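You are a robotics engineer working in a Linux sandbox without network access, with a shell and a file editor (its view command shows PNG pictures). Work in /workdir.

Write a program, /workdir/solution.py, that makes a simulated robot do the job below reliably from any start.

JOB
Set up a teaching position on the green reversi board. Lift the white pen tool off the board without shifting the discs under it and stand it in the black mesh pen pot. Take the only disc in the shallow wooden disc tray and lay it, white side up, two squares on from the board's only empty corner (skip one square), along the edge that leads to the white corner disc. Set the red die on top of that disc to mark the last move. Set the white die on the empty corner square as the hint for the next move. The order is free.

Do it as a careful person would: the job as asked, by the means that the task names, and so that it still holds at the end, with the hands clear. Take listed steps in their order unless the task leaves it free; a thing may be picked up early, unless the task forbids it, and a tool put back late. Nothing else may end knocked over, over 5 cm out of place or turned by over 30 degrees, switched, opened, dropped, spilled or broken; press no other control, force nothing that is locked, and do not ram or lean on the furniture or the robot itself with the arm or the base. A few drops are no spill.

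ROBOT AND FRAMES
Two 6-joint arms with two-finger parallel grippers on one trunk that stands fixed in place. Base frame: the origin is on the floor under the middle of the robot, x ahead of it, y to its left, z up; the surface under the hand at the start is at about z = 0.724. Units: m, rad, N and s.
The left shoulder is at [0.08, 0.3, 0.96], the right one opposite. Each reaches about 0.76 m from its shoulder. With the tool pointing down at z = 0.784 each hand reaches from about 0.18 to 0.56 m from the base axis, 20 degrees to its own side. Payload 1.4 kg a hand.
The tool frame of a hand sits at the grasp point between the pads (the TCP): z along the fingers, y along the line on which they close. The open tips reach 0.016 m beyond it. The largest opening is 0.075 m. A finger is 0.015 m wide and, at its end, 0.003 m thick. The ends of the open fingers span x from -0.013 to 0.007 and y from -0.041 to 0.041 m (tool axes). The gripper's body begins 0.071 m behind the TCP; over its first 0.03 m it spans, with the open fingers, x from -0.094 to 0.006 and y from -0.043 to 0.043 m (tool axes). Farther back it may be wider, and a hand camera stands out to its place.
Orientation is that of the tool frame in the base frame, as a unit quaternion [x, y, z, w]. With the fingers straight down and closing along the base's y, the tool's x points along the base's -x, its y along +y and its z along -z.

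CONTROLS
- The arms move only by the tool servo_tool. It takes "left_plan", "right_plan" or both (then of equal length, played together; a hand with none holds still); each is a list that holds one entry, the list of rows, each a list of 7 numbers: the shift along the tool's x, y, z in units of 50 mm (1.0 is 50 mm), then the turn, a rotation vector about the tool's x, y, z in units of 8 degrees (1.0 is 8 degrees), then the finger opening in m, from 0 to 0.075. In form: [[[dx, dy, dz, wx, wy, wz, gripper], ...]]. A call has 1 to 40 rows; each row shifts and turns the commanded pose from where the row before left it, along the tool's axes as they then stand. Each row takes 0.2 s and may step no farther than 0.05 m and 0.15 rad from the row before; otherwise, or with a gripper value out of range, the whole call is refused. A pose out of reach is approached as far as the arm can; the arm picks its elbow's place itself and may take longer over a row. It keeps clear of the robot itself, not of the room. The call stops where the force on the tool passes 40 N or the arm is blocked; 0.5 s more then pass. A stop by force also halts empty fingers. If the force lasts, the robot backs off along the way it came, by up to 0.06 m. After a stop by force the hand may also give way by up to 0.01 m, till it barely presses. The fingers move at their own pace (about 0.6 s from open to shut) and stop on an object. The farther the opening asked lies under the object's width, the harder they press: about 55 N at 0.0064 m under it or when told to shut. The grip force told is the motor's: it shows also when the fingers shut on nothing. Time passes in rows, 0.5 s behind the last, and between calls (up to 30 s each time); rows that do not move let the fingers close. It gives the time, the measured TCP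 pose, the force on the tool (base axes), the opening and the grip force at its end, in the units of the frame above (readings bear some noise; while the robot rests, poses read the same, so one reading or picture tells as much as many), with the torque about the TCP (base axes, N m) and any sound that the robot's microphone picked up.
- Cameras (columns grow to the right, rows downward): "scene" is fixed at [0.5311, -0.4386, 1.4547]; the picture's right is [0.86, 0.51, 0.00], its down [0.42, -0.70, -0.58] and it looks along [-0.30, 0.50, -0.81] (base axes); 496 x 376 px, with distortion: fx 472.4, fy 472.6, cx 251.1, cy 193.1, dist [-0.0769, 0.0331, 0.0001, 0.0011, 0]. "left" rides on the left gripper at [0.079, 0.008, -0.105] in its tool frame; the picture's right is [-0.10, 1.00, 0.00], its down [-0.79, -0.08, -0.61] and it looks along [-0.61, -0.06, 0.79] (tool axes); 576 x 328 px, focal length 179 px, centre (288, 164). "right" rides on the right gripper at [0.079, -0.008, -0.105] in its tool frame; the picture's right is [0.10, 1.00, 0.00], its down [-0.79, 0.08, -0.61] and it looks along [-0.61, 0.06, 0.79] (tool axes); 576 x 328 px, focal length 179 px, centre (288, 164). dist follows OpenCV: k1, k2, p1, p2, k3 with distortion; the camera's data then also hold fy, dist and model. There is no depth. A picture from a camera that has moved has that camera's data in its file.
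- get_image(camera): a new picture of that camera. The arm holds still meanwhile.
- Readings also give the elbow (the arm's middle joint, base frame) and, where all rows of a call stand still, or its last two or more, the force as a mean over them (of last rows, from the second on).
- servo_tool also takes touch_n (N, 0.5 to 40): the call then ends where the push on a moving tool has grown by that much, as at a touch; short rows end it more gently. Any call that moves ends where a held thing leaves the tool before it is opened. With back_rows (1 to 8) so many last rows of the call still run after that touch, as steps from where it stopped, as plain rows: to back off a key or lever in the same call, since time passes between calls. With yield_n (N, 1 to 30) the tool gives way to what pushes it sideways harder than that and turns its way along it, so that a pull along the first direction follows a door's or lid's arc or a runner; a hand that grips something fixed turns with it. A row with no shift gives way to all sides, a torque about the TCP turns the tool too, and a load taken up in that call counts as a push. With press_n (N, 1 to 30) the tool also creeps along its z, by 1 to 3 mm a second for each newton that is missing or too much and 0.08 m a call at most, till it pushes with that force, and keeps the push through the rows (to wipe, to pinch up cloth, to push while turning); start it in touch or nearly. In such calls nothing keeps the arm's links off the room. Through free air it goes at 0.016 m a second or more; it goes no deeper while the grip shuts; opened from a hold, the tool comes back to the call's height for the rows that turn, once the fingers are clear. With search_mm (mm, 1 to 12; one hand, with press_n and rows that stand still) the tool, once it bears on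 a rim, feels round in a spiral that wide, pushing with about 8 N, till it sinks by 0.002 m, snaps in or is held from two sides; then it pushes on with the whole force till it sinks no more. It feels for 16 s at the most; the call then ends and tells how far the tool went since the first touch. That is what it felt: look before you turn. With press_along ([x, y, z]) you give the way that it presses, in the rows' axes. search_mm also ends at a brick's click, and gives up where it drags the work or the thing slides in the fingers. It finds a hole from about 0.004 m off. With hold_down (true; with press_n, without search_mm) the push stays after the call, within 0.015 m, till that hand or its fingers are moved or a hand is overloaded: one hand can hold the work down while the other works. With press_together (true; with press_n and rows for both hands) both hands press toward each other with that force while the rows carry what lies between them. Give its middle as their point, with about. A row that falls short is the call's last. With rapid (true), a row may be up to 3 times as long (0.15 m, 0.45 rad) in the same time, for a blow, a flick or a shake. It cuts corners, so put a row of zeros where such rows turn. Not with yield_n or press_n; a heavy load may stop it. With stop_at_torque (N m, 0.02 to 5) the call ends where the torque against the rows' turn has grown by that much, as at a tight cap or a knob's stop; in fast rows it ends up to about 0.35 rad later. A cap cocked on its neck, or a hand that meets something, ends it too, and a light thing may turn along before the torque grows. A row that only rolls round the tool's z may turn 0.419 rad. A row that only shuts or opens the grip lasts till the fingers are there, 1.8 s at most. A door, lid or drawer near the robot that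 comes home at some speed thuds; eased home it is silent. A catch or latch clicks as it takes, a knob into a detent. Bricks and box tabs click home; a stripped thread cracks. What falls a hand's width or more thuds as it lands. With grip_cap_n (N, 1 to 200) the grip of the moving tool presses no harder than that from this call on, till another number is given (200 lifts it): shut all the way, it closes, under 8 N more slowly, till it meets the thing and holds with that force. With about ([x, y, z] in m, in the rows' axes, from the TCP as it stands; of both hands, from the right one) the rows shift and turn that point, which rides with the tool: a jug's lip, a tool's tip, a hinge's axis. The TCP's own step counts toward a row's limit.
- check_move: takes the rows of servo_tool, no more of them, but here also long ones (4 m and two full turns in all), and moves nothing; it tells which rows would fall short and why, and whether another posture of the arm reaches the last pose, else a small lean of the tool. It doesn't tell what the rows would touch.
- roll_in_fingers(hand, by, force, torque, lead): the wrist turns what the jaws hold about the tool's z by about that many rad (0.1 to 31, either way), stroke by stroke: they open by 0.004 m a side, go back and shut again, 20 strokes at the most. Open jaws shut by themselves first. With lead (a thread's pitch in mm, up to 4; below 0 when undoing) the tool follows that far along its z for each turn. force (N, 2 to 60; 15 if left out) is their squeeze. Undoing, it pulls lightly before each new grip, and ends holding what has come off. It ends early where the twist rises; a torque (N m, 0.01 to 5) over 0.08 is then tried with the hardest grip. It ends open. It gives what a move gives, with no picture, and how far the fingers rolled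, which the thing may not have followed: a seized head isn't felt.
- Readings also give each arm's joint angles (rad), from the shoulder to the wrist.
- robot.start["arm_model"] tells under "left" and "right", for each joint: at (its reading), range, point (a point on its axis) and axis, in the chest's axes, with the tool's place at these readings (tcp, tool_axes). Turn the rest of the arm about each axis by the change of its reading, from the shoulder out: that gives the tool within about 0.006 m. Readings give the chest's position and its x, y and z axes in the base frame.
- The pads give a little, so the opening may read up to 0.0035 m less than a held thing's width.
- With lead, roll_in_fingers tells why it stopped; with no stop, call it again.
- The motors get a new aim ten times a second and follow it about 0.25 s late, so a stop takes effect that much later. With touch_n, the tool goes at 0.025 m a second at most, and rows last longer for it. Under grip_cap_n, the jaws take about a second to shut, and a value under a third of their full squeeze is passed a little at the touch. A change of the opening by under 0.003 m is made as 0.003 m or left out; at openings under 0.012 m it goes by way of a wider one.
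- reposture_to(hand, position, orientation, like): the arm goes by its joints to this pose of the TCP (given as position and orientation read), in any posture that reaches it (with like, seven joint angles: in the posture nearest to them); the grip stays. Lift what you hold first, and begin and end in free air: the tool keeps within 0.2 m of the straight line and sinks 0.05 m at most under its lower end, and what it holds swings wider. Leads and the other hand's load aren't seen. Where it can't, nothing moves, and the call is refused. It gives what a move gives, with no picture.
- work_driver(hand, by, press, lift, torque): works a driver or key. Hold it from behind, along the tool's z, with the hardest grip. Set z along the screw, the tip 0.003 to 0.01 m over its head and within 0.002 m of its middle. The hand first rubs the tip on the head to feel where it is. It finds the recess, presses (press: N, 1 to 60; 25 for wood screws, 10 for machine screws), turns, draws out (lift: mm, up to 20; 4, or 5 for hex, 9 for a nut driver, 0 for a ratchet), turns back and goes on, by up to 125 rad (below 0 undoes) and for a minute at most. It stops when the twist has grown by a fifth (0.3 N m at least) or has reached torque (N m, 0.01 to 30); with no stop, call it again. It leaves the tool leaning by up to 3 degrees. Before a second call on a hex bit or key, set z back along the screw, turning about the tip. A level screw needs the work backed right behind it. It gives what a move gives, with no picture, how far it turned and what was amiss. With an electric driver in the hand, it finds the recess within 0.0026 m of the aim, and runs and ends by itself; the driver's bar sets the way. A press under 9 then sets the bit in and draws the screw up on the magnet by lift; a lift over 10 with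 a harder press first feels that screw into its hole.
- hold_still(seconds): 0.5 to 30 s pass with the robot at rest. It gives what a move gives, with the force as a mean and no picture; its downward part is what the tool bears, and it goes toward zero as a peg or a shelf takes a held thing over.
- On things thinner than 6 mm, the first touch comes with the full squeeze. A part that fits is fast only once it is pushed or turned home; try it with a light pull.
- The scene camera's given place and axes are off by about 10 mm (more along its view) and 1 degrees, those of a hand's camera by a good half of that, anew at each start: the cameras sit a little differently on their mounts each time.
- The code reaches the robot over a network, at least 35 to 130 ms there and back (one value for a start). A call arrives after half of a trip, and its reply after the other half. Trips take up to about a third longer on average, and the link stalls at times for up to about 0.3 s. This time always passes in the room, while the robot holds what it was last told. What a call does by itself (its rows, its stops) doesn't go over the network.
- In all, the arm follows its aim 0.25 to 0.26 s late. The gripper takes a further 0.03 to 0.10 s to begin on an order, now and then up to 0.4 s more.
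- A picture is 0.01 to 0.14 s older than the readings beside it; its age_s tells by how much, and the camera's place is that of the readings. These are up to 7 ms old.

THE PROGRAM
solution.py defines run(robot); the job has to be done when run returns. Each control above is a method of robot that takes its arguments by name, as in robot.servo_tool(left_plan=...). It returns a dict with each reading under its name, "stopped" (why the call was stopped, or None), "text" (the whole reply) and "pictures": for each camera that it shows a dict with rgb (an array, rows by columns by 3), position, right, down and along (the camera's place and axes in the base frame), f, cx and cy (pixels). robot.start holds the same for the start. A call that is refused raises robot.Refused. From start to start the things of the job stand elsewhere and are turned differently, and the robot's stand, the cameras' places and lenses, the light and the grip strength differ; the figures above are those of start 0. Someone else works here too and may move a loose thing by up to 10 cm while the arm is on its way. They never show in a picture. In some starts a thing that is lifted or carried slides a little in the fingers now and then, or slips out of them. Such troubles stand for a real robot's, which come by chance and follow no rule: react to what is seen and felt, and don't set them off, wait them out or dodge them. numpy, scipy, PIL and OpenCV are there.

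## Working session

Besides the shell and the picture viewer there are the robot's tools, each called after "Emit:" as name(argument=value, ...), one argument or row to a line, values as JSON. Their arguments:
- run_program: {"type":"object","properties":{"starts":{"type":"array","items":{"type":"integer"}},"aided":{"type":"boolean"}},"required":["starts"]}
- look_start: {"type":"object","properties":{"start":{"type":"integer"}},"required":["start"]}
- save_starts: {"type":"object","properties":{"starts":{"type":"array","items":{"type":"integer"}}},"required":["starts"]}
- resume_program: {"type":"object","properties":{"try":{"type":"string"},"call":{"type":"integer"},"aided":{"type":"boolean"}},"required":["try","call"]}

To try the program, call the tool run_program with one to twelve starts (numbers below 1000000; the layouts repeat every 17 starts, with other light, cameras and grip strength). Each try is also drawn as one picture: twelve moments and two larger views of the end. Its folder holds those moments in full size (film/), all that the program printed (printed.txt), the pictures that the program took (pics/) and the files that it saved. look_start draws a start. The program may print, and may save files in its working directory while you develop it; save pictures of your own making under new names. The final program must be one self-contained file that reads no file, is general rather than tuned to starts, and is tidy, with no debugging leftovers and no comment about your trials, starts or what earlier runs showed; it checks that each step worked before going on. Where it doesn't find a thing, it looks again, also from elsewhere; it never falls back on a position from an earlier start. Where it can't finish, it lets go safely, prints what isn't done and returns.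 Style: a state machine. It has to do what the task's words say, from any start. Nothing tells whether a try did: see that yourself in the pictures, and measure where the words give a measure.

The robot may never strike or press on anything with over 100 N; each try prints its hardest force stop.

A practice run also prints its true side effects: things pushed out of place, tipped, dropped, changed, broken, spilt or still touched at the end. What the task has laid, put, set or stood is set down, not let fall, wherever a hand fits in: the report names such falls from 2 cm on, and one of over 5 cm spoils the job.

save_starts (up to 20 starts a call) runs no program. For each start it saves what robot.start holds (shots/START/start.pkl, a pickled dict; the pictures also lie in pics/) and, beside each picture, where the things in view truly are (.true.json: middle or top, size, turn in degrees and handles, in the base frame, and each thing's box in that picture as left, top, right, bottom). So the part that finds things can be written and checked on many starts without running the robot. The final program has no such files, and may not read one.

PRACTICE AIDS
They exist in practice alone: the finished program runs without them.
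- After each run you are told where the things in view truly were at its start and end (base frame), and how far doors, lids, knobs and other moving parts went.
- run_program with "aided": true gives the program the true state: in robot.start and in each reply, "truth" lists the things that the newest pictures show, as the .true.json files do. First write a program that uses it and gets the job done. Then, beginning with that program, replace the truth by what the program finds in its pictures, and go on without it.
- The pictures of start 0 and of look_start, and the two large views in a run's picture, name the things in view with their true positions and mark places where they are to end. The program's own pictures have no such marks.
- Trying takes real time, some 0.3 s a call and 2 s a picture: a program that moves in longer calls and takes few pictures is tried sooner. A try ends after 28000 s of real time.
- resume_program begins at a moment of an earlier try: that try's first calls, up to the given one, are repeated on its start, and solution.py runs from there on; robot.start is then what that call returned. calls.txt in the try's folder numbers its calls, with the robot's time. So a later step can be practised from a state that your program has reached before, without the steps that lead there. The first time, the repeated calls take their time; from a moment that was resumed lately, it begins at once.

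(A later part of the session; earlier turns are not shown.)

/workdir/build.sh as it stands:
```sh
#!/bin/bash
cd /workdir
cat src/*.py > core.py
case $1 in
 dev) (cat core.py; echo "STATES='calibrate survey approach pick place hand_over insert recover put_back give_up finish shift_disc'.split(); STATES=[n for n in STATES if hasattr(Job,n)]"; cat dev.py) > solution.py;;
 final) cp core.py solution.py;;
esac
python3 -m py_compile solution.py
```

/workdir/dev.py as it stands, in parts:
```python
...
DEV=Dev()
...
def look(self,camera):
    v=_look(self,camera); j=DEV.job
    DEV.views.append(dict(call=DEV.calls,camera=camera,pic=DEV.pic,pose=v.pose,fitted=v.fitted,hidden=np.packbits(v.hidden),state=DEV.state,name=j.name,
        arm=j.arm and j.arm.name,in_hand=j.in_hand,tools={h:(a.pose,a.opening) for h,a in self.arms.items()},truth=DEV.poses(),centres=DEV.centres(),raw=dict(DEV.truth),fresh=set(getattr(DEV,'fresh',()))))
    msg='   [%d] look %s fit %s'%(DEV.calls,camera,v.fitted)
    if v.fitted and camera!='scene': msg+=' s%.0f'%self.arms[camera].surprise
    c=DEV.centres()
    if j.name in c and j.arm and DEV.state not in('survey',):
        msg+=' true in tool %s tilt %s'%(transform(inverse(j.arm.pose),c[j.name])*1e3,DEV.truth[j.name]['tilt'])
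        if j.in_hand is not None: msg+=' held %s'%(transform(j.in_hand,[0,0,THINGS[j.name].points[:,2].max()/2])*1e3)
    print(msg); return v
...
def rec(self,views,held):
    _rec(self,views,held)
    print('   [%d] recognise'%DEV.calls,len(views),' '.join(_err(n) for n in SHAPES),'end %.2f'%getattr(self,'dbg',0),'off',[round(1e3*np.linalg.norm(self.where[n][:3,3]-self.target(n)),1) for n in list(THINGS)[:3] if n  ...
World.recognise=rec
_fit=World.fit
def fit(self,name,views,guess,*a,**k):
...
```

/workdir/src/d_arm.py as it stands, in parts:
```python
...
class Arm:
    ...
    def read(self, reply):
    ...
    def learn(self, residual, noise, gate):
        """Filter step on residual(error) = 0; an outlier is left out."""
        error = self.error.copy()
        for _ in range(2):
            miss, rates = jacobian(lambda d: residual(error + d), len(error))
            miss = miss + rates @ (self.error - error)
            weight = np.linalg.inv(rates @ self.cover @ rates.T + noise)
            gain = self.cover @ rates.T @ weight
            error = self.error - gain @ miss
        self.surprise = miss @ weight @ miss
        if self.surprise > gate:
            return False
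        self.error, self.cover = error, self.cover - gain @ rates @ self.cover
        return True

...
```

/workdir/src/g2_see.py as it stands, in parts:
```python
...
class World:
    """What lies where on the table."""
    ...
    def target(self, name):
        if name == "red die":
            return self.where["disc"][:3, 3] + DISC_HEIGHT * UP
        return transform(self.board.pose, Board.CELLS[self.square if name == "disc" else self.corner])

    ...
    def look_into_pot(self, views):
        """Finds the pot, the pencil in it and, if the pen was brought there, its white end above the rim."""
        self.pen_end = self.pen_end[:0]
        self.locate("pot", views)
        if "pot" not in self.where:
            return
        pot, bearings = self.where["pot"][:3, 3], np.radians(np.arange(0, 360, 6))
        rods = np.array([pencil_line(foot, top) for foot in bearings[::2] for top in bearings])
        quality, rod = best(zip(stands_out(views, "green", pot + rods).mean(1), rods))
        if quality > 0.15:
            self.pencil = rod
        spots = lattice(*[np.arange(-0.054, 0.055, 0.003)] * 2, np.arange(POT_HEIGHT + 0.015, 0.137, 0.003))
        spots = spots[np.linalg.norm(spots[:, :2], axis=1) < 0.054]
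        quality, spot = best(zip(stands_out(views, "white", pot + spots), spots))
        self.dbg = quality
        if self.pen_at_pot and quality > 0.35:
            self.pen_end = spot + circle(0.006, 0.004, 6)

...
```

View /workdir/runs/012_start0/film.png

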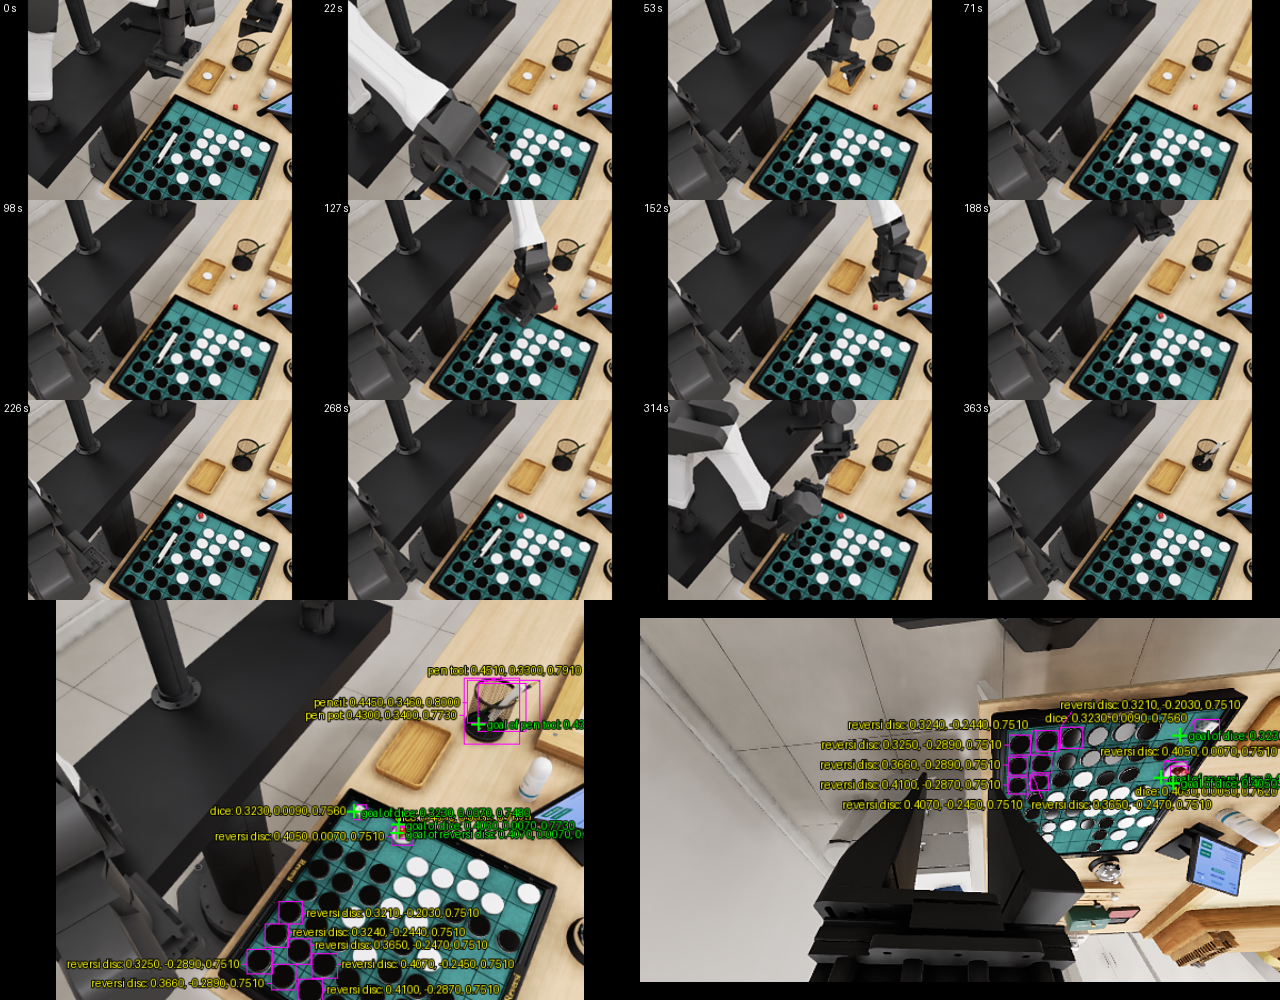

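```bash
cd /workdir && python3 - <<'E'
import re
p='src/d_arm.py'; s=open(p).read()
s=s.replace("""        self.surprise = miss @ weight @ miss
        if self.surprise > gate:
""","""        if miss @ weight @ miss > gate:
"""); open(p,'w').write(s)
p='src/g2_see.py'; s=open(p).read()
s=s.replace("        self.dbg = quality\n",""); open(p,'w').write(s)
p='dev.py'; s=open(p).read()
s=s.replace("    if v.fitted and camera!='scene': msg+=' s%.0f'%self.arms[camera].surprise\n","")
s=s.replace("'end %.2f'%getattr(self,'dbg',0)","'end %.2f'%DEV.end")
s=s.replace("_fit=World.fit","""_so=stands_out
def stands_out(views,colour,points):
    r=_so(views,colour,points)
    if colour=='white': DEV.end=r.max()
    return r
DEV.end=0
_fit=World.fit""")
s=s.replace("[round(1e3*np.linalg.norm(self.where[n][:3,3]-self.target(n)),1)","[float(round(1e3*np.linalg.norm(self.where[n][:3,3]-self.target(n)),1))")
open(p,'w').write(s)
E
./build.sh final && wc solution.py
```

```text
 1542  8779 75894 solution.py
```

Emit:
run_program(
  starts=[200,201],
)

```text
start 200: the program ran to its end; ended at 310 s after 162 calls; force stops 0; side effects: none; picture: runs/013_start200/film.png
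truly, at the start (base frame, m): pen tool middle [0.469, -0.261, 0.76], turned -90.0 degrees; pen pot top [0.53, 0.24, 0.728], turned -90.0 degrees; reversi disc middle [0.44, 0.1, 0.733], turned -90.0 degrees; board square a six top [0.507, -0.093, 0.748], turned -90.0 degrees; dice middle [0.572, 0.087, 0.732], turned 50.0 degrees; dice middle [0.522, 0.156, 0.732], turned -110.0 degrees; board square a eight top [0.423, -0.093, 0.748], turned -90.0 degrees; disc tray middle [0.44, 0.1, 0.733], turned -90.0 degrees; reversi disc middle [0.425, -0.389, 0.751], turned 88.0 degrees; pencil middle [0.547, 0.24, 0.801], turned -90.0 degrees; pen pot middle [0.53, 0.24, 0.773], turned -90.0 degrees; reversi disc middle [0.423, -0.344, 0.751], turned 51.0 degrees; reversi disc middle [0.466, -0.39, 0.751], turned -77.0 degrees; reversi disc middle [0.421, -0.303, 0.751], turned -23.0 degrees; reversi disc middle [0.465, -0.347, 0.751], turned 14.0 degrees; reversi disc middle [0.424, -0.26, 0.751], turned -60.0 degrees
truly, at the end (base frame, m): pen tool middle [0.524, 0.241, 0.785], turned 33.0 degrees; pen pot top [0.53, 0.24, 0.728], turned -90.0 degrees; reversi disc middle [0.509, -0.092, 0.751], turned -44.0 degrees; board square a six top [0.507, -0.093, 0.748], turned -90.0 degrees; dice middle [0.51, -0.095, 0.762], turned 48.0 degrees; dice middle [0.422, -0.094, 0.756], turned -169.0 degrees; board square a eight top [0.423, -0.093, 0.748], turned -90.0 degrees; reversi disc middle [0.425, -0.389, 0.751], turned 88.0 degrees; reversi disc middle [0.423, -0.344, 0.751], turned 51.0 degrees; reversi disc middle [0.421, -0.303, 0.751], turned -23.0 degrees; reversi disc middle [0.466, -0.39, 0.751], turned -77.0 degrees; reversi disc middle [0.424, -0.26,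 0.751], turned -60.0 degrees; reversi disc middle [0.465, -0.347, 0.751], turned 14.0 degrees; reversi disc middle [0.467, -0.301, 0.751], turned -134.0 degrees; reversi disc middle [0.421, -0.218, 0.751], turned -171.0 degrees; reversi disc middle [0.466, -0.259, 0.751], turned 115.0 degrees
The position is set up.

start 201: the program ran to its end; ended at 347 s after 177 calls; force stops 0; side effects: none; picture: runs/013_start201/film.png
truly, at the start (base frame, m): pen tool middle [0.419, -0.211, 0.76], turned -90.0 degrees; pen pot top [0.48, 0.29, 0.728], turned -90.0 degrees; reversi disc middle [0.39, 0.15, 0.733], turned -90.0 degrees; board square a six top [0.457, -0.043, 0.748], turned -90.0 degrees; dice middle [0.5, 0.21, 0.732], turned 30.0 degrees; dice middle [0.552, 0.176, 0.732], turned -7.0 degrees; board square a eight top [0.373, -0.043, 0.748], turned -90.0 degrees; reversi disc middle [0.372, -0.129, 0.751], turned 78.0 degrees; reversi disc middle [0.415, -0.083, 0.751], turned 179.0 degrees; reversi disc middle [0.371, -0.168, 0.751], turned -171.0 degrees; reversi disc middle [0.413, -0.127, 0.751], turned -70.0 degrees; reversi disc middle [0.414, -0.17, 0.751], turned 41.0 degrees; reversi disc middle [0.374, -0.21, 0.751], turned -60.0 degrees; reversi disc middle [0.457, -0.126, 0.751], turned 142.0 degrees; reversi disc middle [0.415, -0.209, 0.751], turned 115.0 degrees; reversi disc middle [0.461, -0.168, 0.751], turned -144.0 degrees
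truly, at the end (base frame, m): pen tool middle [0.476, 0.298, 0.788], turned 21.0 degrees; pen pot top [0.48, 0.29, 0.728], turned -90.0 degrees; reversi disc middle [0.458, -0.046, 0.751], turned -118.0 degrees; board square a six top [0.457, -0.043, 0.748], turned -90.0 degrees; dice middle [0.462, -0.048, 0.762], turned -38.0 degrees; dice middle [0.372, -0.043, 0.756], turned -104.0 degrees; board square a eight top [0.373, -0.043, 0.748], turned -90.0 degrees; reversi disc middle [0.375, -0.339, 0.751], turned 88.0 degrees; reversi disc middle [0.374, -0.294, 0.751], turned 51.0 degrees; reversi disc middle [0.416, -0.34, 0.751], turned -77.0 degrees; reversi disc middle [0.371, -0.253, 0.751], turned -23.0 degrees; reversi disc middle [0.415, -0.297, 0.751], turned 14.0 degrees; reversi disc middle [0.374, -0.211, 0.751], turned -60.0 degrees; reversi disc middle [0.417, -0.251, 0.751], turned -134.0 degrees; reversi disc middle [0.46, -0.337, 0.751], turned -114.0 degrees; reversi disc middle [0.457, -0.295, 0.751], turned -97.0 degrees
truly, parts that move: tablet power key slides from 0 (shut) to 1 (open) mm: -0 at the start, -0 to -0 on the way, -0 at the end
Trouble: the disc isn't where it was.
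The position is set up.
```

```bash
cd /workdir && cp solution.py fallback_013.py && ./build.sh dev
```

```text
(no output)
```

Emit:
run_program(
  starts=[111,112,113,114,116,117,118,119,120,121,122,123],
  aided=true,
)

```text
start 111: the program ran to its end; ended at 326 s after 166 calls; force stops 0; side effects: none; picture: runs/014_start111/film.png
truly, at the start (base frame, m): pen tool middle [0.369, -0.211, 0.76], turned -90.0 degrees; pen pot top [0.43, 0.29, 0.728], turned -90.0 degrees; reversi disc middle [0.34, 0.15, 0.733], turned -90.0 degrees; board square a six top [0.407, -0.043, 0.748], turned -90.0 degrees; dice middle [0.49, 0.048, 0.732], turned -94.0 degrees; dice middle [0.424, 0.053, 0.732], turned -132.0 degrees; board square a eight top [0.323, -0.043, 0.748], turned -90.0 degrees; reversi disc middle [0.322, -0.129, 0.751], turned 78.0 degrees; reversi disc middle [0.363, -0.127, 0.751], turned -70.0 degrees; reversi disc middle [0.365, -0.083, 0.751], turned 179.0 degrees; reversi disc middle [0.321, -0.168, 0.751], turned -171.0 degrees; reversi disc middle [0.364, -0.17, 0.751], turned 41.0 degrees; reversi disc middle [0.407, -0.126, 0.751], turned 142.0 degrees; reversi disc middle [0.324, -0.21, 0.751], turned -60.0 degrees; reversi disc middle [0.411, -0.168, 0.751], turned -144.0 degrees; reversi disc middle [0.365, -0.209, 0.751], turned 115.0 degrees
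truly, at the end (base frame, m): pen tool middle [0.449, 0.298, 0.791], turned 147.0 degrees; pen pot top [0.43, 0.29, 0.728], turned -90.0 degrees; reversi disc middle [0.405, -0.046, 0.751], turned -155.0 degrees; board square a six top [0.407, -0.043, 0.748], turned -90.0 degrees; dice middle [0.405, -0.046, 0.762], turned -136.0 degrees; dice middle [0.323, -0.042, 0.756], turned -84.0 degrees; board square a eight top [0.323, -0.043, 0.748], turned -90.0 degrees; reversi disc middle [0.325, -0.339, 0.751], turned 88.0 degrees; reversi disc middle [0.366, -0.34, 0.751], turned -77.0 degrees; reversi disc middle [0.323, -0.294, 0.751], turned 51.0 degrees; reversi disc middle [0.365, -0.297, 0.751], turned 14.0 degrees; reversi disc middle [0.41, -0.337, 0.751], turned -114.0 degrees; reversi disc middle [0.321, -0.253, 0.751], turned -23.0 degrees; pencil middle [0.444, 0.278, 0.801], turned -103.0 degrees; reversi disc middle [0.407, -0.295, 0.751], turned -97.0 degrees; reversi disc middle [0.367, -0.251, 0.751], turned -134.0 degrees
The position is set up.

start 112: the program ran to its end; ended at 374 s after 191 calls; force stops 0; side effects: none; picture: runs/014_start112/film.png
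truly, at the start (base frame, m): pen tool middle [0.419, -0.211, 0.76], turned -90.0 degrees; pen pot top [0.48, 0.29, 0.728], turned -90.0 degrees; reversi disc middle [0.39, 0.15, 0.733], turned -90.0 degrees; board square a six top [0.457, -0.043, 0.748], turned -90.0 degrees; dice middle [0.523, 0.18, 0.732], turned -104.0 degrees; dice middle [0.511, 0.22, 0.732], turned -159.0 degrees; board square a eight top [0.373, -0.043, 0.748], turned -90.0 degrees; reversi disc middle [0.372, -0.129, 0.751], turned 78.0 degrees; reversi disc middle [0.415, -0.083, 0.751], turned 179.0 degrees; reversi disc middle [0.413, -0.127, 0.751], turned -70.0 degrees; reversi disc middle [0.371, -0.168, 0.751], turned -171.0 degrees; reversi disc middle [0.414, -0.17, 0.751], turned 41.0 degrees; reversi disc middle [0.457, -0.126, 0.751], turned 142.0 degrees; reversi disc middle [0.374, -0.21, 0.751], turned -60.0 degrees; reversi disc middle [0.415, -0.209, 0.751], turned 115.0 degrees; reversi disc middle [0.461, -0.168, 0.751], turned -144.0 degrees
truly, at the end (base frame, m): pen tool middle [0.481, 0.288, 0.787], turned 43.0 degrees; pen pot top [0.48, 0.29, 0.728], turned -90.0 degrees; reversi disc middle [0.456, -0.043, 0.751], turned -151.0 degrees; board square a six top [0.457, -0.043, 0.748], turned -90.0 degrees; dice middle [0.458, -0.045, 0.762], turned -131.0 degrees; dice middle [0.37, -0.044, 0.756], turned -168.0 degrees; board square a eight top [0.373, -0.043, 0.748], turned -90.0 degrees; reversi disc middle [0.375, -0.339, 0.751], turned 88.0 degrees; reversi disc middle [0.373, -0.294, 0.751], turned 51.0 degrees; reversi disc middle [0.416, -0.34, 0.751], turned -77.0 degrees; reversi disc middle [0.371, -0.253, 0.751], turned -23.0 degrees; reversi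 disc middle [0.415, -0.297, 0.751], turned 14.0 degrees; reversi disc middle [0.374, -0.21, 0.751], turned -60.0 degrees; reversi disc middle [0.417, -0.251, 0.751], turned -134.0 degrees; reversi disc middle [0.46, -0.337, 0.751], turned -114.0 degrees; reversi disc middle [0.457, -0.295, 0.751], turned -97.0 degrees
truly, parts that move: tablet power key slides from 0 (shut) to 1 (open) mm: -0 at the start, -0 to -0 on the way, -0 at the end; tablet volume plus key slides from 0 (shut) to 1 (open) mm: -0 at the start, -0 to -0 on the way, -0 at the end; tablet volume minus key slides from 0 (shut) to 1 (open) mm: -0 at the start, -0 to -0 on the way, -0 at the end
Trouble: the red die isn't where it was.
Trouble: the board isn't where it was.
The position is set up.

start 113: the program ran to its end; ended at 333 s after 166 calls; force stops 0; side effects: none; picture: runs/014_start113/film.png
truly, at the start (base frame, m): pen tool middle [0.369, -0.211, 0.76], turned -90.0 degrees; pen pot top [0.43, 0.29, 0.728], turned -90.0 degrees; reversi disc middle [0.34, 0.15, 0.733], turned -90.0 degrees; board square a six top [0.407, -0.043, 0.748], turned -90.0 degrees; dice middle [0.46, 0.186, 0.732], turned 8.0 degrees; dice middle [0.492, 0.029, 0.732], turned -72.0 degrees; board square a eight top [0.323, -0.043, 0.748], turned -90.0 degrees; reversi disc middle [0.365, -0.083, 0.751], turned 179.0 degrees; reversi disc middle [0.322, -0.129, 0.751], turned 78.0 degrees; reversi disc middle [0.363, -0.127, 0.751], turned -70.0 degrees; reversi disc middle [0.407, -0.126, 0.751], turned 142.0 degrees; reversi disc middle [0.321, -0.168, 0.751], turned -171.0 degrees; reversi disc middle [0.364, -0.17, 0.751], turned 41.0 degrees; reversi disc middle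 [0.452, -0.085, 0.751], turned -80.0 degrees; reversi disc middle [0.411, -0.168, 0.751], turned -144.0 degrees; reversi disc middle [0.45, -0.127, 0.751], turned -6.0 degrees
truly, at the end (base frame, m): pen tool middle [0.449, 0.3, 0.791], turned 143.0 degrees; pen pot top [0.43, 0.29, 0.728], turned -90.0 degrees; reversi disc middle [0.41, -0.043, 0.751], turned -156.0 degrees; board square a six top [0.407, -0.043, 0.748], turned -90.0 degrees; dice middle [0.409, -0.043, 0.762], turned -47.0 degrees; dice middle [0.325, -0.043, 0.756], turned -116.0 degrees; board square a eight top [0.323, -0.043, 0.748], turned -90.0 degrees; reversi disc middle [0.325, -0.339, 0.751], turned 88.0 degrees; reversi disc middle [0.323, -0.294, 0.751], turned 51.0 degrees; reversi disc middle [0.366, -0.34, 0.751], turned -77.0 degrees; reversi disc middle [0.365, -0.297, 0.751], turned 14.0 degrees; reversi disc middle [0.321, -0.253, 0.751], turned -23.0 degrees; reversi disc middle [0.41, -0.337, 0.751], turned -114.0 degrees; pencil middle [0.444, 0.277, 0.801], turned -93.0 degrees; reversi disc middle [0.367, -0.251, 0.751], turned -134.0 degrees; reversi disc middle [0.407, -0.295, 0.751], turned -97.0 degrees
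The position is set up.

start 114: the program ran to its end; ended at 333 s after 176 calls; force stops 0; side effects: none; picture: runs/014_start114/film.png
truly, at the start (base frame, m): pen tool middle [0.469, -0.211, 0.76], turned -90.0 degrees; pen pot top [0.53, 0.29, 0.728], turned -90.0 degrees; reversi disc middle [0.44, 0.15, 0.733], turned -90.0 degrees; board square a six top [0.507, -0.043, 0.748], turned -90.0 degrees; dice middle [0.578, 0.157, 0.732], turned -69.0 degrees; dice middle [0.527, 0.032, 0.732], turned -105.0 degrees; board square a eight top [0.423, -0.043, 0.748], turned -90.0 degrees; reversi disc middle [0.422, -0.129, 0.751], turned 78.0 degrees; reversi disc middle [0.421, -0.168, 0.751], turned -171.0 degrees; reversi disc middle [0.463, -0.127, 0.751], turned -70.0 degrees; reversi disc middle [0.424, -0.21, 0.751], turned -60.0 degrees; reversi disc middle [0.464, -0.17, 0.751], turned 41.0 degrees; reversi disc middle [0.465, -0.083, 0.751], turned 179.0 degrees; reversi disc middle [0.465, -0.209, 0.751], turned 115.0 degrees; reversi disc middle [0.507, -0.126, 0.751], turned 142.0 degrees; reversi disc middle [0.421, -0.253, 0.751], turned -23.0 degrees
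truly, at the end (base frame, m): pen tool middle [0.531, 0.296, 0.785], turned -36.0 degrees; pen pot top [0.53, 0.29, 0.728], turned -90.0 degrees; reversi disc middle [0.508, -0.045, 0.751], turned -167.0 degrees; board square a six top [0.507, -0.043, 0.748], turned -90.0 degrees; dice middle [0.512, -0.049, 0.762], turned -128.0 degrees; dice middle [0.422, -0.043, 0.756], turned -75.0 degrees; board square a eight top [0.423, -0.043, 0.748], turned -90.0 degrees; reversi disc middle [0.425, -0.339, 0.751], turned 88.0 degrees; reversi disc middle [0.423, -0.294, 0.751], turned 51.0 degrees; reversi disc middle [0.466, -0.34, 0.751], turned -77.0 degrees; reversi disc middle [0.421, -0.253, 0.751], turned -23.0 degrees; reversi disc middle [0.465, -0.297, 0.751], turned 14.0 degrees; reversi disc middle [0.424, -0.21, 0.751], turned -60.0 degrees; pencil middle [0.547, 0.301, 0.802], turned -96.0 degrees; reversi disc middle [0.467, -0.251, 0.751], turned -134.0 degrees; reversi disc middle [0.51, -0.337, 0.751], turned -114.0 degrees
Trouble: the white die isn't where it was.
The position is set up.

start 116: the program ran to its end; ended at 318 s after 160 calls; force stops 0; side effects: none; picture: runs/014_start116/film.png
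truly, at the start (base frame, m): pen tool middle [0.419, -0.211, 0.76], turned -90.0 degrees; pen pot top [0.48, 0.29, 0.728], turned -90.0 degrees; reversi disc middle [0.39, 0.15, 0.733], turned -90.0 degrees; board square a six top [0.457, -0.043, 0.748], turned -90.0 degrees; dice middle [0.5, 0.21, 0.732], turned 30.0 degrees; dice middle [0.552, 0.176, 0.732], turned -7.0 degrees; board square a eight top [0.373, -0.043, 0.748], turned -90.0 degrees; reversi disc middle [0.372, -0.129, 0.751], turned 78.0 degrees; reversi disc middle [0.415, -0.083, 0.751], turned 179.0 degrees; reversi disc middle [0.371, -0.168, 0.751], turned -171.0 degrees; reversi disc middle [0.413, -0.127, 0.751], turned -70.0 degrees; reversi disc middle [0.414, -0.17, 0.751], turned 41.0 degrees; reversi disc middle [0.374, -0.21, 0.751], turned -60.0 degrees; reversi disc middle [0.457, -0.126, 0.751], turned 142.0 degrees; reversi disc middle [0.415, -0.209, 0.751], turned 115.0 degrees; disc tray middle [0.39, 0.15, 0.733], turned -90.0 degrees
truly, at the end (base frame, m): pen tool middle [0.478, 0.286, 0.788], turned -36.0 degrees; pen pot top [0.48, 0.29, 0.728], turned -90.0 degrees; reversi disc middle [0.457, -0.042, 0.751], turned -37.0 degrees; board square a six top [0.457, -0.043, 0.748], turned -90.0 degrees; dice middle [0.457, -0.042, 0.762], turned -39.0 degrees; dice middle [0.371, -0.043, 0.756], turned -106.0 degrees; board square a eight top [0.373, -0.043, 0.748], turned -90.0 degrees; reversi disc middle [0.375, -0.339, 0.751], turned 88.0 degrees; reversi disc middle [0.373, -0.294, 0.751], turned 51.0 degrees; reversi disc middle [0.416, -0.34, 0.751], turned -77.0 degrees; reversi disc middle [0.371, -0.253, 0.751], turned -23.0 degrees; reversi disc middle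 [0.415, -0.297, 0.751], turned 14.0 degrees; reversi disc middle [0.46, -0.337, 0.751], turned -114.0 degrees; pencil middle [0.497, 0.292, 0.801], turned -87.0 degrees; reversi disc middle [0.417, -0.251, 0.751], turned -134.0 degrees; reversi disc middle [0.374, -0.21, 0.751], turned -60.0 degrees
The position is set up.

start 117: the program ran to its end; ended at 323 s after 163 calls; force stops 0; side effects: none; picture: runs/014_start117/film.png
truly, at the start (base frame, m): pen tool middle [0.419, -0.161, 0.76], turned -90.0 degrees; pen pot top [0.48, 0.34, 0.728], turned -90.0 degrees; reversi disc middle [0.39, 0.2, 0.733], turned -90.0 degrees; board square a six top [0.457, 0.007, 0.748], turned -90.0 degrees; dice middle [0.533, 0.113, 0.732], turned 38.0 degrees; dice middle [0.502, 0.247, 0.732], turned 142.0 degrees; board square a eight top [0.373, 0.007, 0.748], turned -90.0 degrees; disc tray middle [0.39, 0.2, 0.733], turned -90.0 degrees; pencil middle [0.497, 0.34, 0.801], turned -90.0 degrees; reversi disc middle [0.372, -0.079, 0.751], turned 78.0 degrees; pen pot middle [0.48, 0.34, 0.773], turned -90.0 degrees; reversi disc middle [0.371, -0.118, 0.751], turned -171.0 degrees; reversi disc middle [0.415, -0.033, 0.751], turned 179.0 degrees; reversi disc middle [0.413, -0.077, 0.751], turned -70.0 degrees; reversi disc middle [0.374, -0.16, 0.751], turned -60.0 degrees; reversi disc middle [0.414, -0.12, 0.751], turned 41.0 degrees
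truly, at the end (base frame, m): pen tool middle [0.476, 0.341, 0.785], turned -37.0 degrees; pen pot top [0.48, 0.34, 0.728], turned -90.0 degrees; reversi disc middle [0.457, 0.007, 0.751], turned -166.0 degrees; board square a six top [0.457, 0.007, 0.748], turned -90.0 degrees; dice middle [0.455, 0.007, 0.762], turned 54.0 degrees; dice middle [0.373, 0.006, 0.756], turned 106.0 degrees; board square a eight top [0.373, 0.007, 0.748], turned -90.0 degrees; reversi disc middle [0.375, -0.289, 0.751], turned 88.0 degrees; reversi disc middle [0.373, -0.244, 0.751], turned 51.0 degrees; reversi disc middle [0.416, -0.29, 0.751], turned -77.0 degrees; pencil middle [0.497, 0.344, 0.801], turned -93.0 degrees; reversi disc middle [0.415, -0.247, 0.751], turned 14.0 degrees; reversi disc middle [0.371, -0.203, 0.751], turned -23.0 degrees; pen pot middle [0.48, 0.34, 0.773], turned -90.0 degrees; reversi disc middle [0.46, -0.287, 0.751], turned -114.0 degrees; reversi disc middle [0.417, -0.201, 0.751], turned -134.0 degrees
The position is set up.

start 118: the program ran to its end; ended at 1022 s after 409 calls; force stops 0; side effects: none; picture: runs/014_start118/film.png
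truly, at the start (base frame, m): pen tool middle [0.419, -0.261, 0.76], turned -90.0 degrees; pen pot top [0.48, 0.24, 0.728], turned -90.0 degrees; reversi disc middle [0.39, 0.1, 0.733], turned -90.0 degrees; board square a six top [0.457, -0.093, 0.748], turned -90.0 degrees; dice middle [0.554, 0.083, 0.732], turned -1.0 degrees; dice middle [0.513, -0.014, 0.732], turned 160.0 degrees; board square a eight top [0.373, -0.093, 0.748], turned -90.0 degrees; reversi disc middle [0.372, -0.179, 0.751], turned 78.0 degrees; reversi disc middle [0.415, -0.133, 0.751], turned 179.0 degrees; reversi disc middle [0.371, -0.218, 0.751], turned -171.0 degrees; reversi disc middle [0.413, -0.177, 0.751], turned -70.0 degrees; disc tray middle [0.39, 0.1, 0.733], turned -90.0 degrees; reversi disc middle [0.414, -0.22, 0.751], turned 41.0 degrees; reversi disc middle [0.374, -0.26, 0.751], turned -60.0 degrees; reversi disc middle [0.457, -0.176, 0.751], turned 142.0 degrees; reversi disc middle [0.415, -0.259, 0.751], turned 115.0 degrees
truly, at the end (base frame, m): pen tool middle [0.419, -0.261, 0.76], turned -90.0 degrees; pen pot top [0.48, 0.24, 0.728], turned -90.0 degrees; reversi disc middle [0.39, 0.1, 0.733], turned -90.0 degrees; board square a six top [0.457, -0.093, 0.748], turned -90.0 degrees; dice middle [0.554, 0.083, 0.732], turned -1.0 degrees; dice middle [0.513, -0.014, 0.732], turned 160.0 degrees; board square a eight top [0.373, -0.093, 0.748], turned -90.0 degrees; reversi disc middle [0.375, -0.389, 0.751], turned 88.0 degrees; reversi disc middle [0.373, -0.344, 0.751], turned 51.0 degrees; reversi disc middle [0.371, -0.303, 0.751], turned -23.0 degrees; reversi disc middle [0.416, -0.39, 0.751], turned -77.0 degrees; reversi disc middle [0.374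, -0.26, 0.751], turned -60.0 degrees; reversi disc middle [0.415, -0.347, 0.751], turned 14.0 degrees; reversi disc middle [0.417, -0.301, 0.751], turned -134.0 degrees; reversi disc middle [0.371, -0.218, 0.751], turned -171.0 degrees; reversi disc middle [0.415, -0.259, 0.751], turned 115.0 degrees
Trouble: the board's corners aren't clear.
Trouble: the board's corners aren't clear.
Trouble: the board's corners aren't clear.
Trouble: the board's corners aren't clear.
Trouble: the board's corners aren't clear.
Trouble: the board's corners aren't clear.
Trouble: the board's corners aren't clear.
Trouble: the board's corners aren't clear.
Trouble: the board's corners aren't clear.
Trouble: the board's corners aren't clear.
Trouble: the board's corners aren't clear.
Trouble: the board's corners aren't clear.
Trouble: the board's corners aren't clear.
Trouble: the board's corners aren't clear.
Trouble: the board's corners aren't clear.
Trouble: the board's corners aren't clear.
Not done: disc, red die, white die, pen.

start 119: the program ran to its end; ended at 314 s after 165 calls; force stops 0; side effects: none; picture: runs/014_start119/film.png
truly, at the start (base frame, m): pen tool middle [0.369, -0.161, 0.76], turned -90.0 degrees; pen pot top [0.43, 0.34, 0.728], turned -90.0 degrees; reversi disc middle [0.34, 0.2, 0.733], turned -90.0 degrees; board square a six top [0.407, 0.007, 0.748], turned -90.0 degrees; dice middle [0.487, 0.119, 0.732], turned -64.0 degrees; dice middle [0.426, 0.247, 0.732], turned -36.0 degrees; board square a eight top [0.323, 0.007, 0.748], turned -90.0 degrees; pencil middle [0.447, 0.34, 0.801], turned -90.0 degrees; pen pot middle [0.43, 0.34, 0.773], turned -90.0 degrees; reversi disc middle [0.322, -0.079, 0.751],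 turned 78.0 degrees; reversi disc middle [0.321, -0.118, 0.751], turned -171.0 degrees; reversi disc middle [0.365, -0.033, 0.751], turned 179.0 degrees; reversi disc middle [0.363, -0.077, 0.751], turned -70.0 degrees; reversi disc middle [0.364, -0.12, 0.751], turned 41.0 degrees; reversi disc middle [0.324, -0.16, 0.751], turned -60.0 degrees; disc tray middle [0.34, 0.2, 0.733], turned -90.0 degrees
truly, at the end (base frame, m): pen tool middle [0.432, 0.344, 0.787], turned -28.0 degrees; pen pot top [0.43, 0.339, 0.728], turned -90.0 degrees; reversi disc middle [0.406, 0.007, 0.751], turned -152.0 degrees; board square a six top [0.407, 0.007, 0.748], turned -90.0 degrees; dice middle [0.405, 0.006, 0.762], turned -43.0 degrees; dice middle [0.32, 0.007, 0.756], turned -61.0 degrees; board square a eight top [0.323, 0.007, 0.748], turned -90.0 degrees; reversi disc middle [0.325, -0.289, 0.751], turned 88.0 degrees; pencil middle [0.444, 0.355, 0.802], turned -88.0 degrees; reversi disc middle [0.366, -0.29, 0.751], turned -77.0 degrees; reversi disc middle [0.323, -0.244, 0.751], turned 51.0 degrees; pen pot middle [0.43, 0.339, 0.773], turned -90.0 degrees; reversi disc middle [0.365, -0.247, 0.751], turned 14.0 degrees; reversi disc middle [0.41, -0.287, 0.751], turned -114.0 degrees; reversi disc middle [0.321, -0.203, 0.751], turned -23.0 degrees; reversi disc middle [0.407, -0.245, 0.751], turned -97.0 degrees
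truly, parts that move: tablet power key slides from 0 (shut) to 1 (open) mm: -0 at the start, -0 to -0 on the way, -0 at the end
The position is set up.

start 120: the program ran to its end; ended at 342 s after 175 calls; force stops 0; side effects: none; picture: runs/014_start120/film.png
truly, at the start (base frame, m): pen tool middle [0.419, -0.211, 0.76], turned -90.0 degrees; pen pot top [0.48, 0.29, 0.728], turned -90.0 degrees; reversi disc middle [0.39, 0.15, 0.733], turned -90.0 degrees; board square a six top [0.457, -0.043, 0.748], turned -90.0 degrees; dice middle [0.541, 0.059, 0.732], turned -10.0 degrees; dice middle [0.558, 0.12, 0.732], turned -113.0 degrees; board square a eight top [0.373, -0.043, 0.748], turned -90.0 degrees; pencil middle [0.497, 0.29, 0.801], turned -90.0 degrees; disc tray middle [0.39, 0.15, 0.733], turned -90.0 degrees; pen pot middle [0.48, 0.29, 0.773], turned -90.0 degrees; reversi disc middle [0.375, -0.339, 0.751], turned 88.0 degrees; reversi disc middle [0.416, -0.339, 0.751], turned -77.0 degrees; reversi disc middle [0.374, -0.294, 0.751], turned 51.0 degrees; reversi disc middle [0.415, -0.297, 0.751], turned 14.0 degrees; hand gel cap middle [0.608, 0.17, 0.805], turned -70.0 degrees; reversi disc middle [0.46, -0.337, 0.751], turned -114.0 degrees
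truly, at the end (base frame, m): pen tool middle [0.478, 0.285, 0.788], turned -27.0 degrees; pen pot top [0.48, 0.29, 0.728], turned -90.0 degrees; reversi disc middle [0.455, -0.043, 0.751], turned -38.0 degrees; board square a six top [0.457, -0.043, 0.748], turned -90.0 degrees; dice middle [0.455, -0.044, 0.762], turned -41.0 degrees; dice middle [0.374, -0.042, 0.756], turned -97.0 degrees; board square a eight top [0.373, -0.043, 0.748], turned -90.0 degrees; reversi disc middle [0.375, -0.339, 0.751], turned 88.0 degrees; reversi disc middle [0.374, -0.294, 0.751], turned 51.0 degrees; reversi disc middle [0.416, -0.339, 0.751], turned -77.0 degrees; reversi disc middle [0.371, -0.253, 0.751], turned -23.0 degrees; reversi disc middle [0.415, -0.297, 0.751], turned 14.0 degrees; pencil middle [0.497, 0.292, 0.801], turned -92.0 degrees; reversi disc middle [0.374, -0.21, 0.751], turned -60.0 degrees; reversi disc middle [0.417, -0.251, 0.751], turned -134.0 degrees; reversi disc middle [0.46, -0.337, 0.751], turned -114.0 degrees
Trouble: the pot isn't where it was.
The position is set up.

start 121: the program ran to its end; ended at 322 s after 163 calls; force stops 0; side effects: none; picture: runs/014_start121/film.png
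truly, at the start (base frame, m): pen tool middle [0.369, -0.211, 0.76], turned -90.0 degrees; pen pot top [0.43, 0.29, 0.728], turned -90.0 degrees; reversi disc middle [0.34, 0.15, 0.733], turned -90.0 degrees; board square a six top [0.407, -0.043, 0.748], turned -90.0 degrees; dice middle [0.47, 0.198, 0.732], turned 134.0 degrees; dice middle [0.428, 0.15, 0.732], turned 129.0 degrees; board square a eight top [0.323, -0.043, 0.748], turned -90.0 degrees; pencil middle [0.447, 0.29, 0.801], turned -90.0 degrees; pen pot middle [0.43, 0.29, 0.773], turned -90.0 degrees; disc tray middle [0.34, 0.15, 0.733], turned -90.0 degrees; hand gel cap middle [0.558, 0.17, 0.805], turned -70.0 degrees; hand gel bottle middle [0.558, 0.17, 0.764], turned -70.0 degrees; reversi disc middle [0.365, -0.083, 0.751], turned 179.0 degrees; reversi disc middle [0.322, -0.129, 0.751], turned 78.0 degrees; reversi disc middle [0.363, -0.126, 0.751], turned -70.0 degrees; reversi disc middle [0.321, -0.168, 0.751], turned -171.0 degrees
truly, at the end (base frame, m): pen tool middle [0.448, 0.305, 0.791], turned 168.0 degrees; pen pot top [0.43, 0.29, 0.728], turned -90.0 degrees; reversi disc middle [0.407, -0.042, 0.751], turned -153.0 degrees; board square a six top [0.407, -0.043, 0.748], turned -90.0 degrees; dice middle [0.404, -0.04, 0.762], turned 50.0 degrees; dice middle [0.321, -0.044, 0.756], turned 99.0 degrees; board square a eight top [0.323, -0.043, 0.748], turned -90.0 degrees; reversi disc middle [0.325, -0.339, 0.751], turned 88.0 degrees; reversi disc middle [0.324, -0.294, 0.751], turned 51.0 degrees; reversi disc middle [0.367, -0.34, 0.751], turned -77.0 degrees; reversi disc middle [0.365, -0.297, 0.751], turned 14.0 degrees; reversi disc middle [0.321, -0.253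, 0.751], turned -23.0 degrees; pencil middle [0.447, 0.29, 0.801], turned -90.0 degrees; reversi disc middle [0.41, -0.337, 0.751], turned -114.0 degrees; reversi disc middle [0.407, -0.295, 0.751], turned -97.0 degrees; reversi disc middle [0.367, -0.251, 0.751], turned -134.0 degrees
The position is set up.

start 122: the program ran to its end; ended at 321 s after 168 calls; force stops 0; side effects: none; picture: runs/014_start122/film.png
truly, at the start (base frame, m): pen tool middle [0.469, -0.211, 0.76], turned -90.0 degrees; pen pot top [0.53, 0.29, 0.728], turned -90.0 degrees; reversi disc middle [0.44, 0.15, 0.733], turned -90.0 degrees; board square a six top [0.507, -0.043, 0.748], turned -90.0 degrees; dice middle [0.597, 0.194, 0.732], turned -26.0 degrees; dice middle [0.538, 0.146, 0.732], turned 115.0 degrees; board square a eight top [0.423, -0.043, 0.748], turned -90.0 degrees; reversi disc middle [0.425, -0.339, 0.751], turned 88.0 degrees; reversi disc middle [0.466, -0.339, 0.751], turned -77.0 degrees; reversi disc middle [0.424, -0.294, 0.751], turned 51.0 degrees; reversi disc middle [0.51, -0.337, 0.751], turned -114.0 degrees; disc tray middle [0.44, 0.15, 0.733], turned -90.0 degrees; reversi disc middle [0.465, -0.297, 0.751], turned 14.0 degrees; pencil middle [0.547, 0.29, 0.801], turned -90.0 degrees; reversi disc middle [0.421, -0.253, 0.751], turned -23.0 degrees; reversi disc middle [0.507, -0.295, 0.751], turned -97.0 degrees
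truly, at the end (base frame, m): pen tool middle [0.529, 0.286, 0.788], turned -16.0 degrees; pen pot top [0.53, 0.29, 0.728], turned -90.0 degrees; reversi disc middle [0.509, -0.046, 0.751], turned -170.0 degrees; board square a six top [0.507, -0.043, 0.748], turned -90.0 degrees; dice middle [0.508, -0.045, 0.762], turned -130.0 degrees; dice middle [0.424, -0.044, 0.756], turned -17.0 degrees; board square a eight top [0.423, -0.043, 0.748], turned -90.0 degrees; reversi disc middle [0.425, -0.339, 0.751], turned 88.0 degrees; reversi disc middle [0.423, -0.294, 0.751], turned 51.0 degrees; reversi disc middle [0.421, -0.253, 0.751], turned -23.0 degrees; reversi disc middle [0.466, -0.34, 0.751], turned -77.0 degrees; reversi disc middle [0.465, -0.297, 0.751], turned 14.0 degrees; reversi disc middle [0.424, -0.21, 0.751], turned -60.0 degrees; reversi disc middle [0.467, -0.251, 0.751], turned -134.0 degrees; reversi disc middle [0.51, -0.337, 0.751], turned -114.0 degrees; reversi disc middle [0.507, -0.295, 0.751], turned -97.0 degrees
The position is set up.

start 123: the program ran to its end; ended at 335 s after 170 calls; force stops 0; side effects: none; picture: runs/014_start123/film.png
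truly, at the start (base frame, m): pen tool middle [0.469, -0.161, 0.76], turned -90.0 degrees; pen pot top [0.53, 0.34, 0.728], turned -90.0 degrees; reversi disc middle [0.44, 0.2, 0.733], turned -90.0 degrees; board square a six top [0.507, 0.007, 0.748], turned -90.0 degrees; dice middle [0.566, 0.094, 0.732], turned -126.0 degrees; dice middle [0.551, 0.148, 0.732], turned 61.0 degrees; board square a eight top [0.423, 0.007, 0.748], turned -90.0 degrees; reversi disc middle [0.425, -0.289, 0.751], turned 88.0 degrees; reversi disc middle [0.466, -0.289, 0.751], turned -77.0 degrees; disc tray middle [0.44, 0.2, 0.733], turned -90.0 degrees; reversi disc middle [0.424, -0.244, 0.751], turned 51.0 degrees; reversi disc middle [0.465, -0.247, 0.751], turned 14.0 degrees; reversi disc middle [0.421, -0.203, 0.751], turned -23.0 degrees; reversi disc middle [0.51, -0.287, 0.751], turned -114.0 degrees; reversi disc middle [0.507, -0.245, 0.751], turned -97.0 degrees; reversi disc middle [0.467, -0.201, 0.751], turned -134.0 degrees
truly, at the end (base frame, m): pen tool middle [0.529, 0.336, 0.785], turned 42.0 degrees; pen pot top [0.53, 0.34, 0.728], turned -90.0 degrees; reversi disc middle [0.505, 0.005, 0.751], turned 178.0 degrees; board square a six top [0.507, 0.007, 0.748], turned -90.0 degrees; dice middle [0.508, 0.007, 0.762], turned -125.0 degrees; dice middle [0.422, 0.009, 0.756], turned 29.0 degrees; board square a eight top [0.423, 0.007, 0.748], turned -90.0 degrees; reversi disc middle [0.425, -0.289, 0.751], turned 88.0 degrees; reversi disc middle [0.423, -0.244, 0.751], turned 51.0 degrees; reversi disc middle [0.466, -0.29, 0.751], turned -77.0 degrees; reversi disc middle [0.421, -0.203, 0.751], turned -23.0 degrees; reversi disc middle [0.465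, -0.247, 0.751], turned 14.0 degrees; pencil middle [0.545, 0.327, 0.802], turned -95.0 degrees; pen pot middle [0.53, 0.34, 0.773], turned -90.0 degrees; reversi disc middle [0.51, -0.287, 0.751], turned -114.0 degrees; reversi disc middle [0.467, -0.201, 0.751], turned -134.0 degrees
The position is set up.
```

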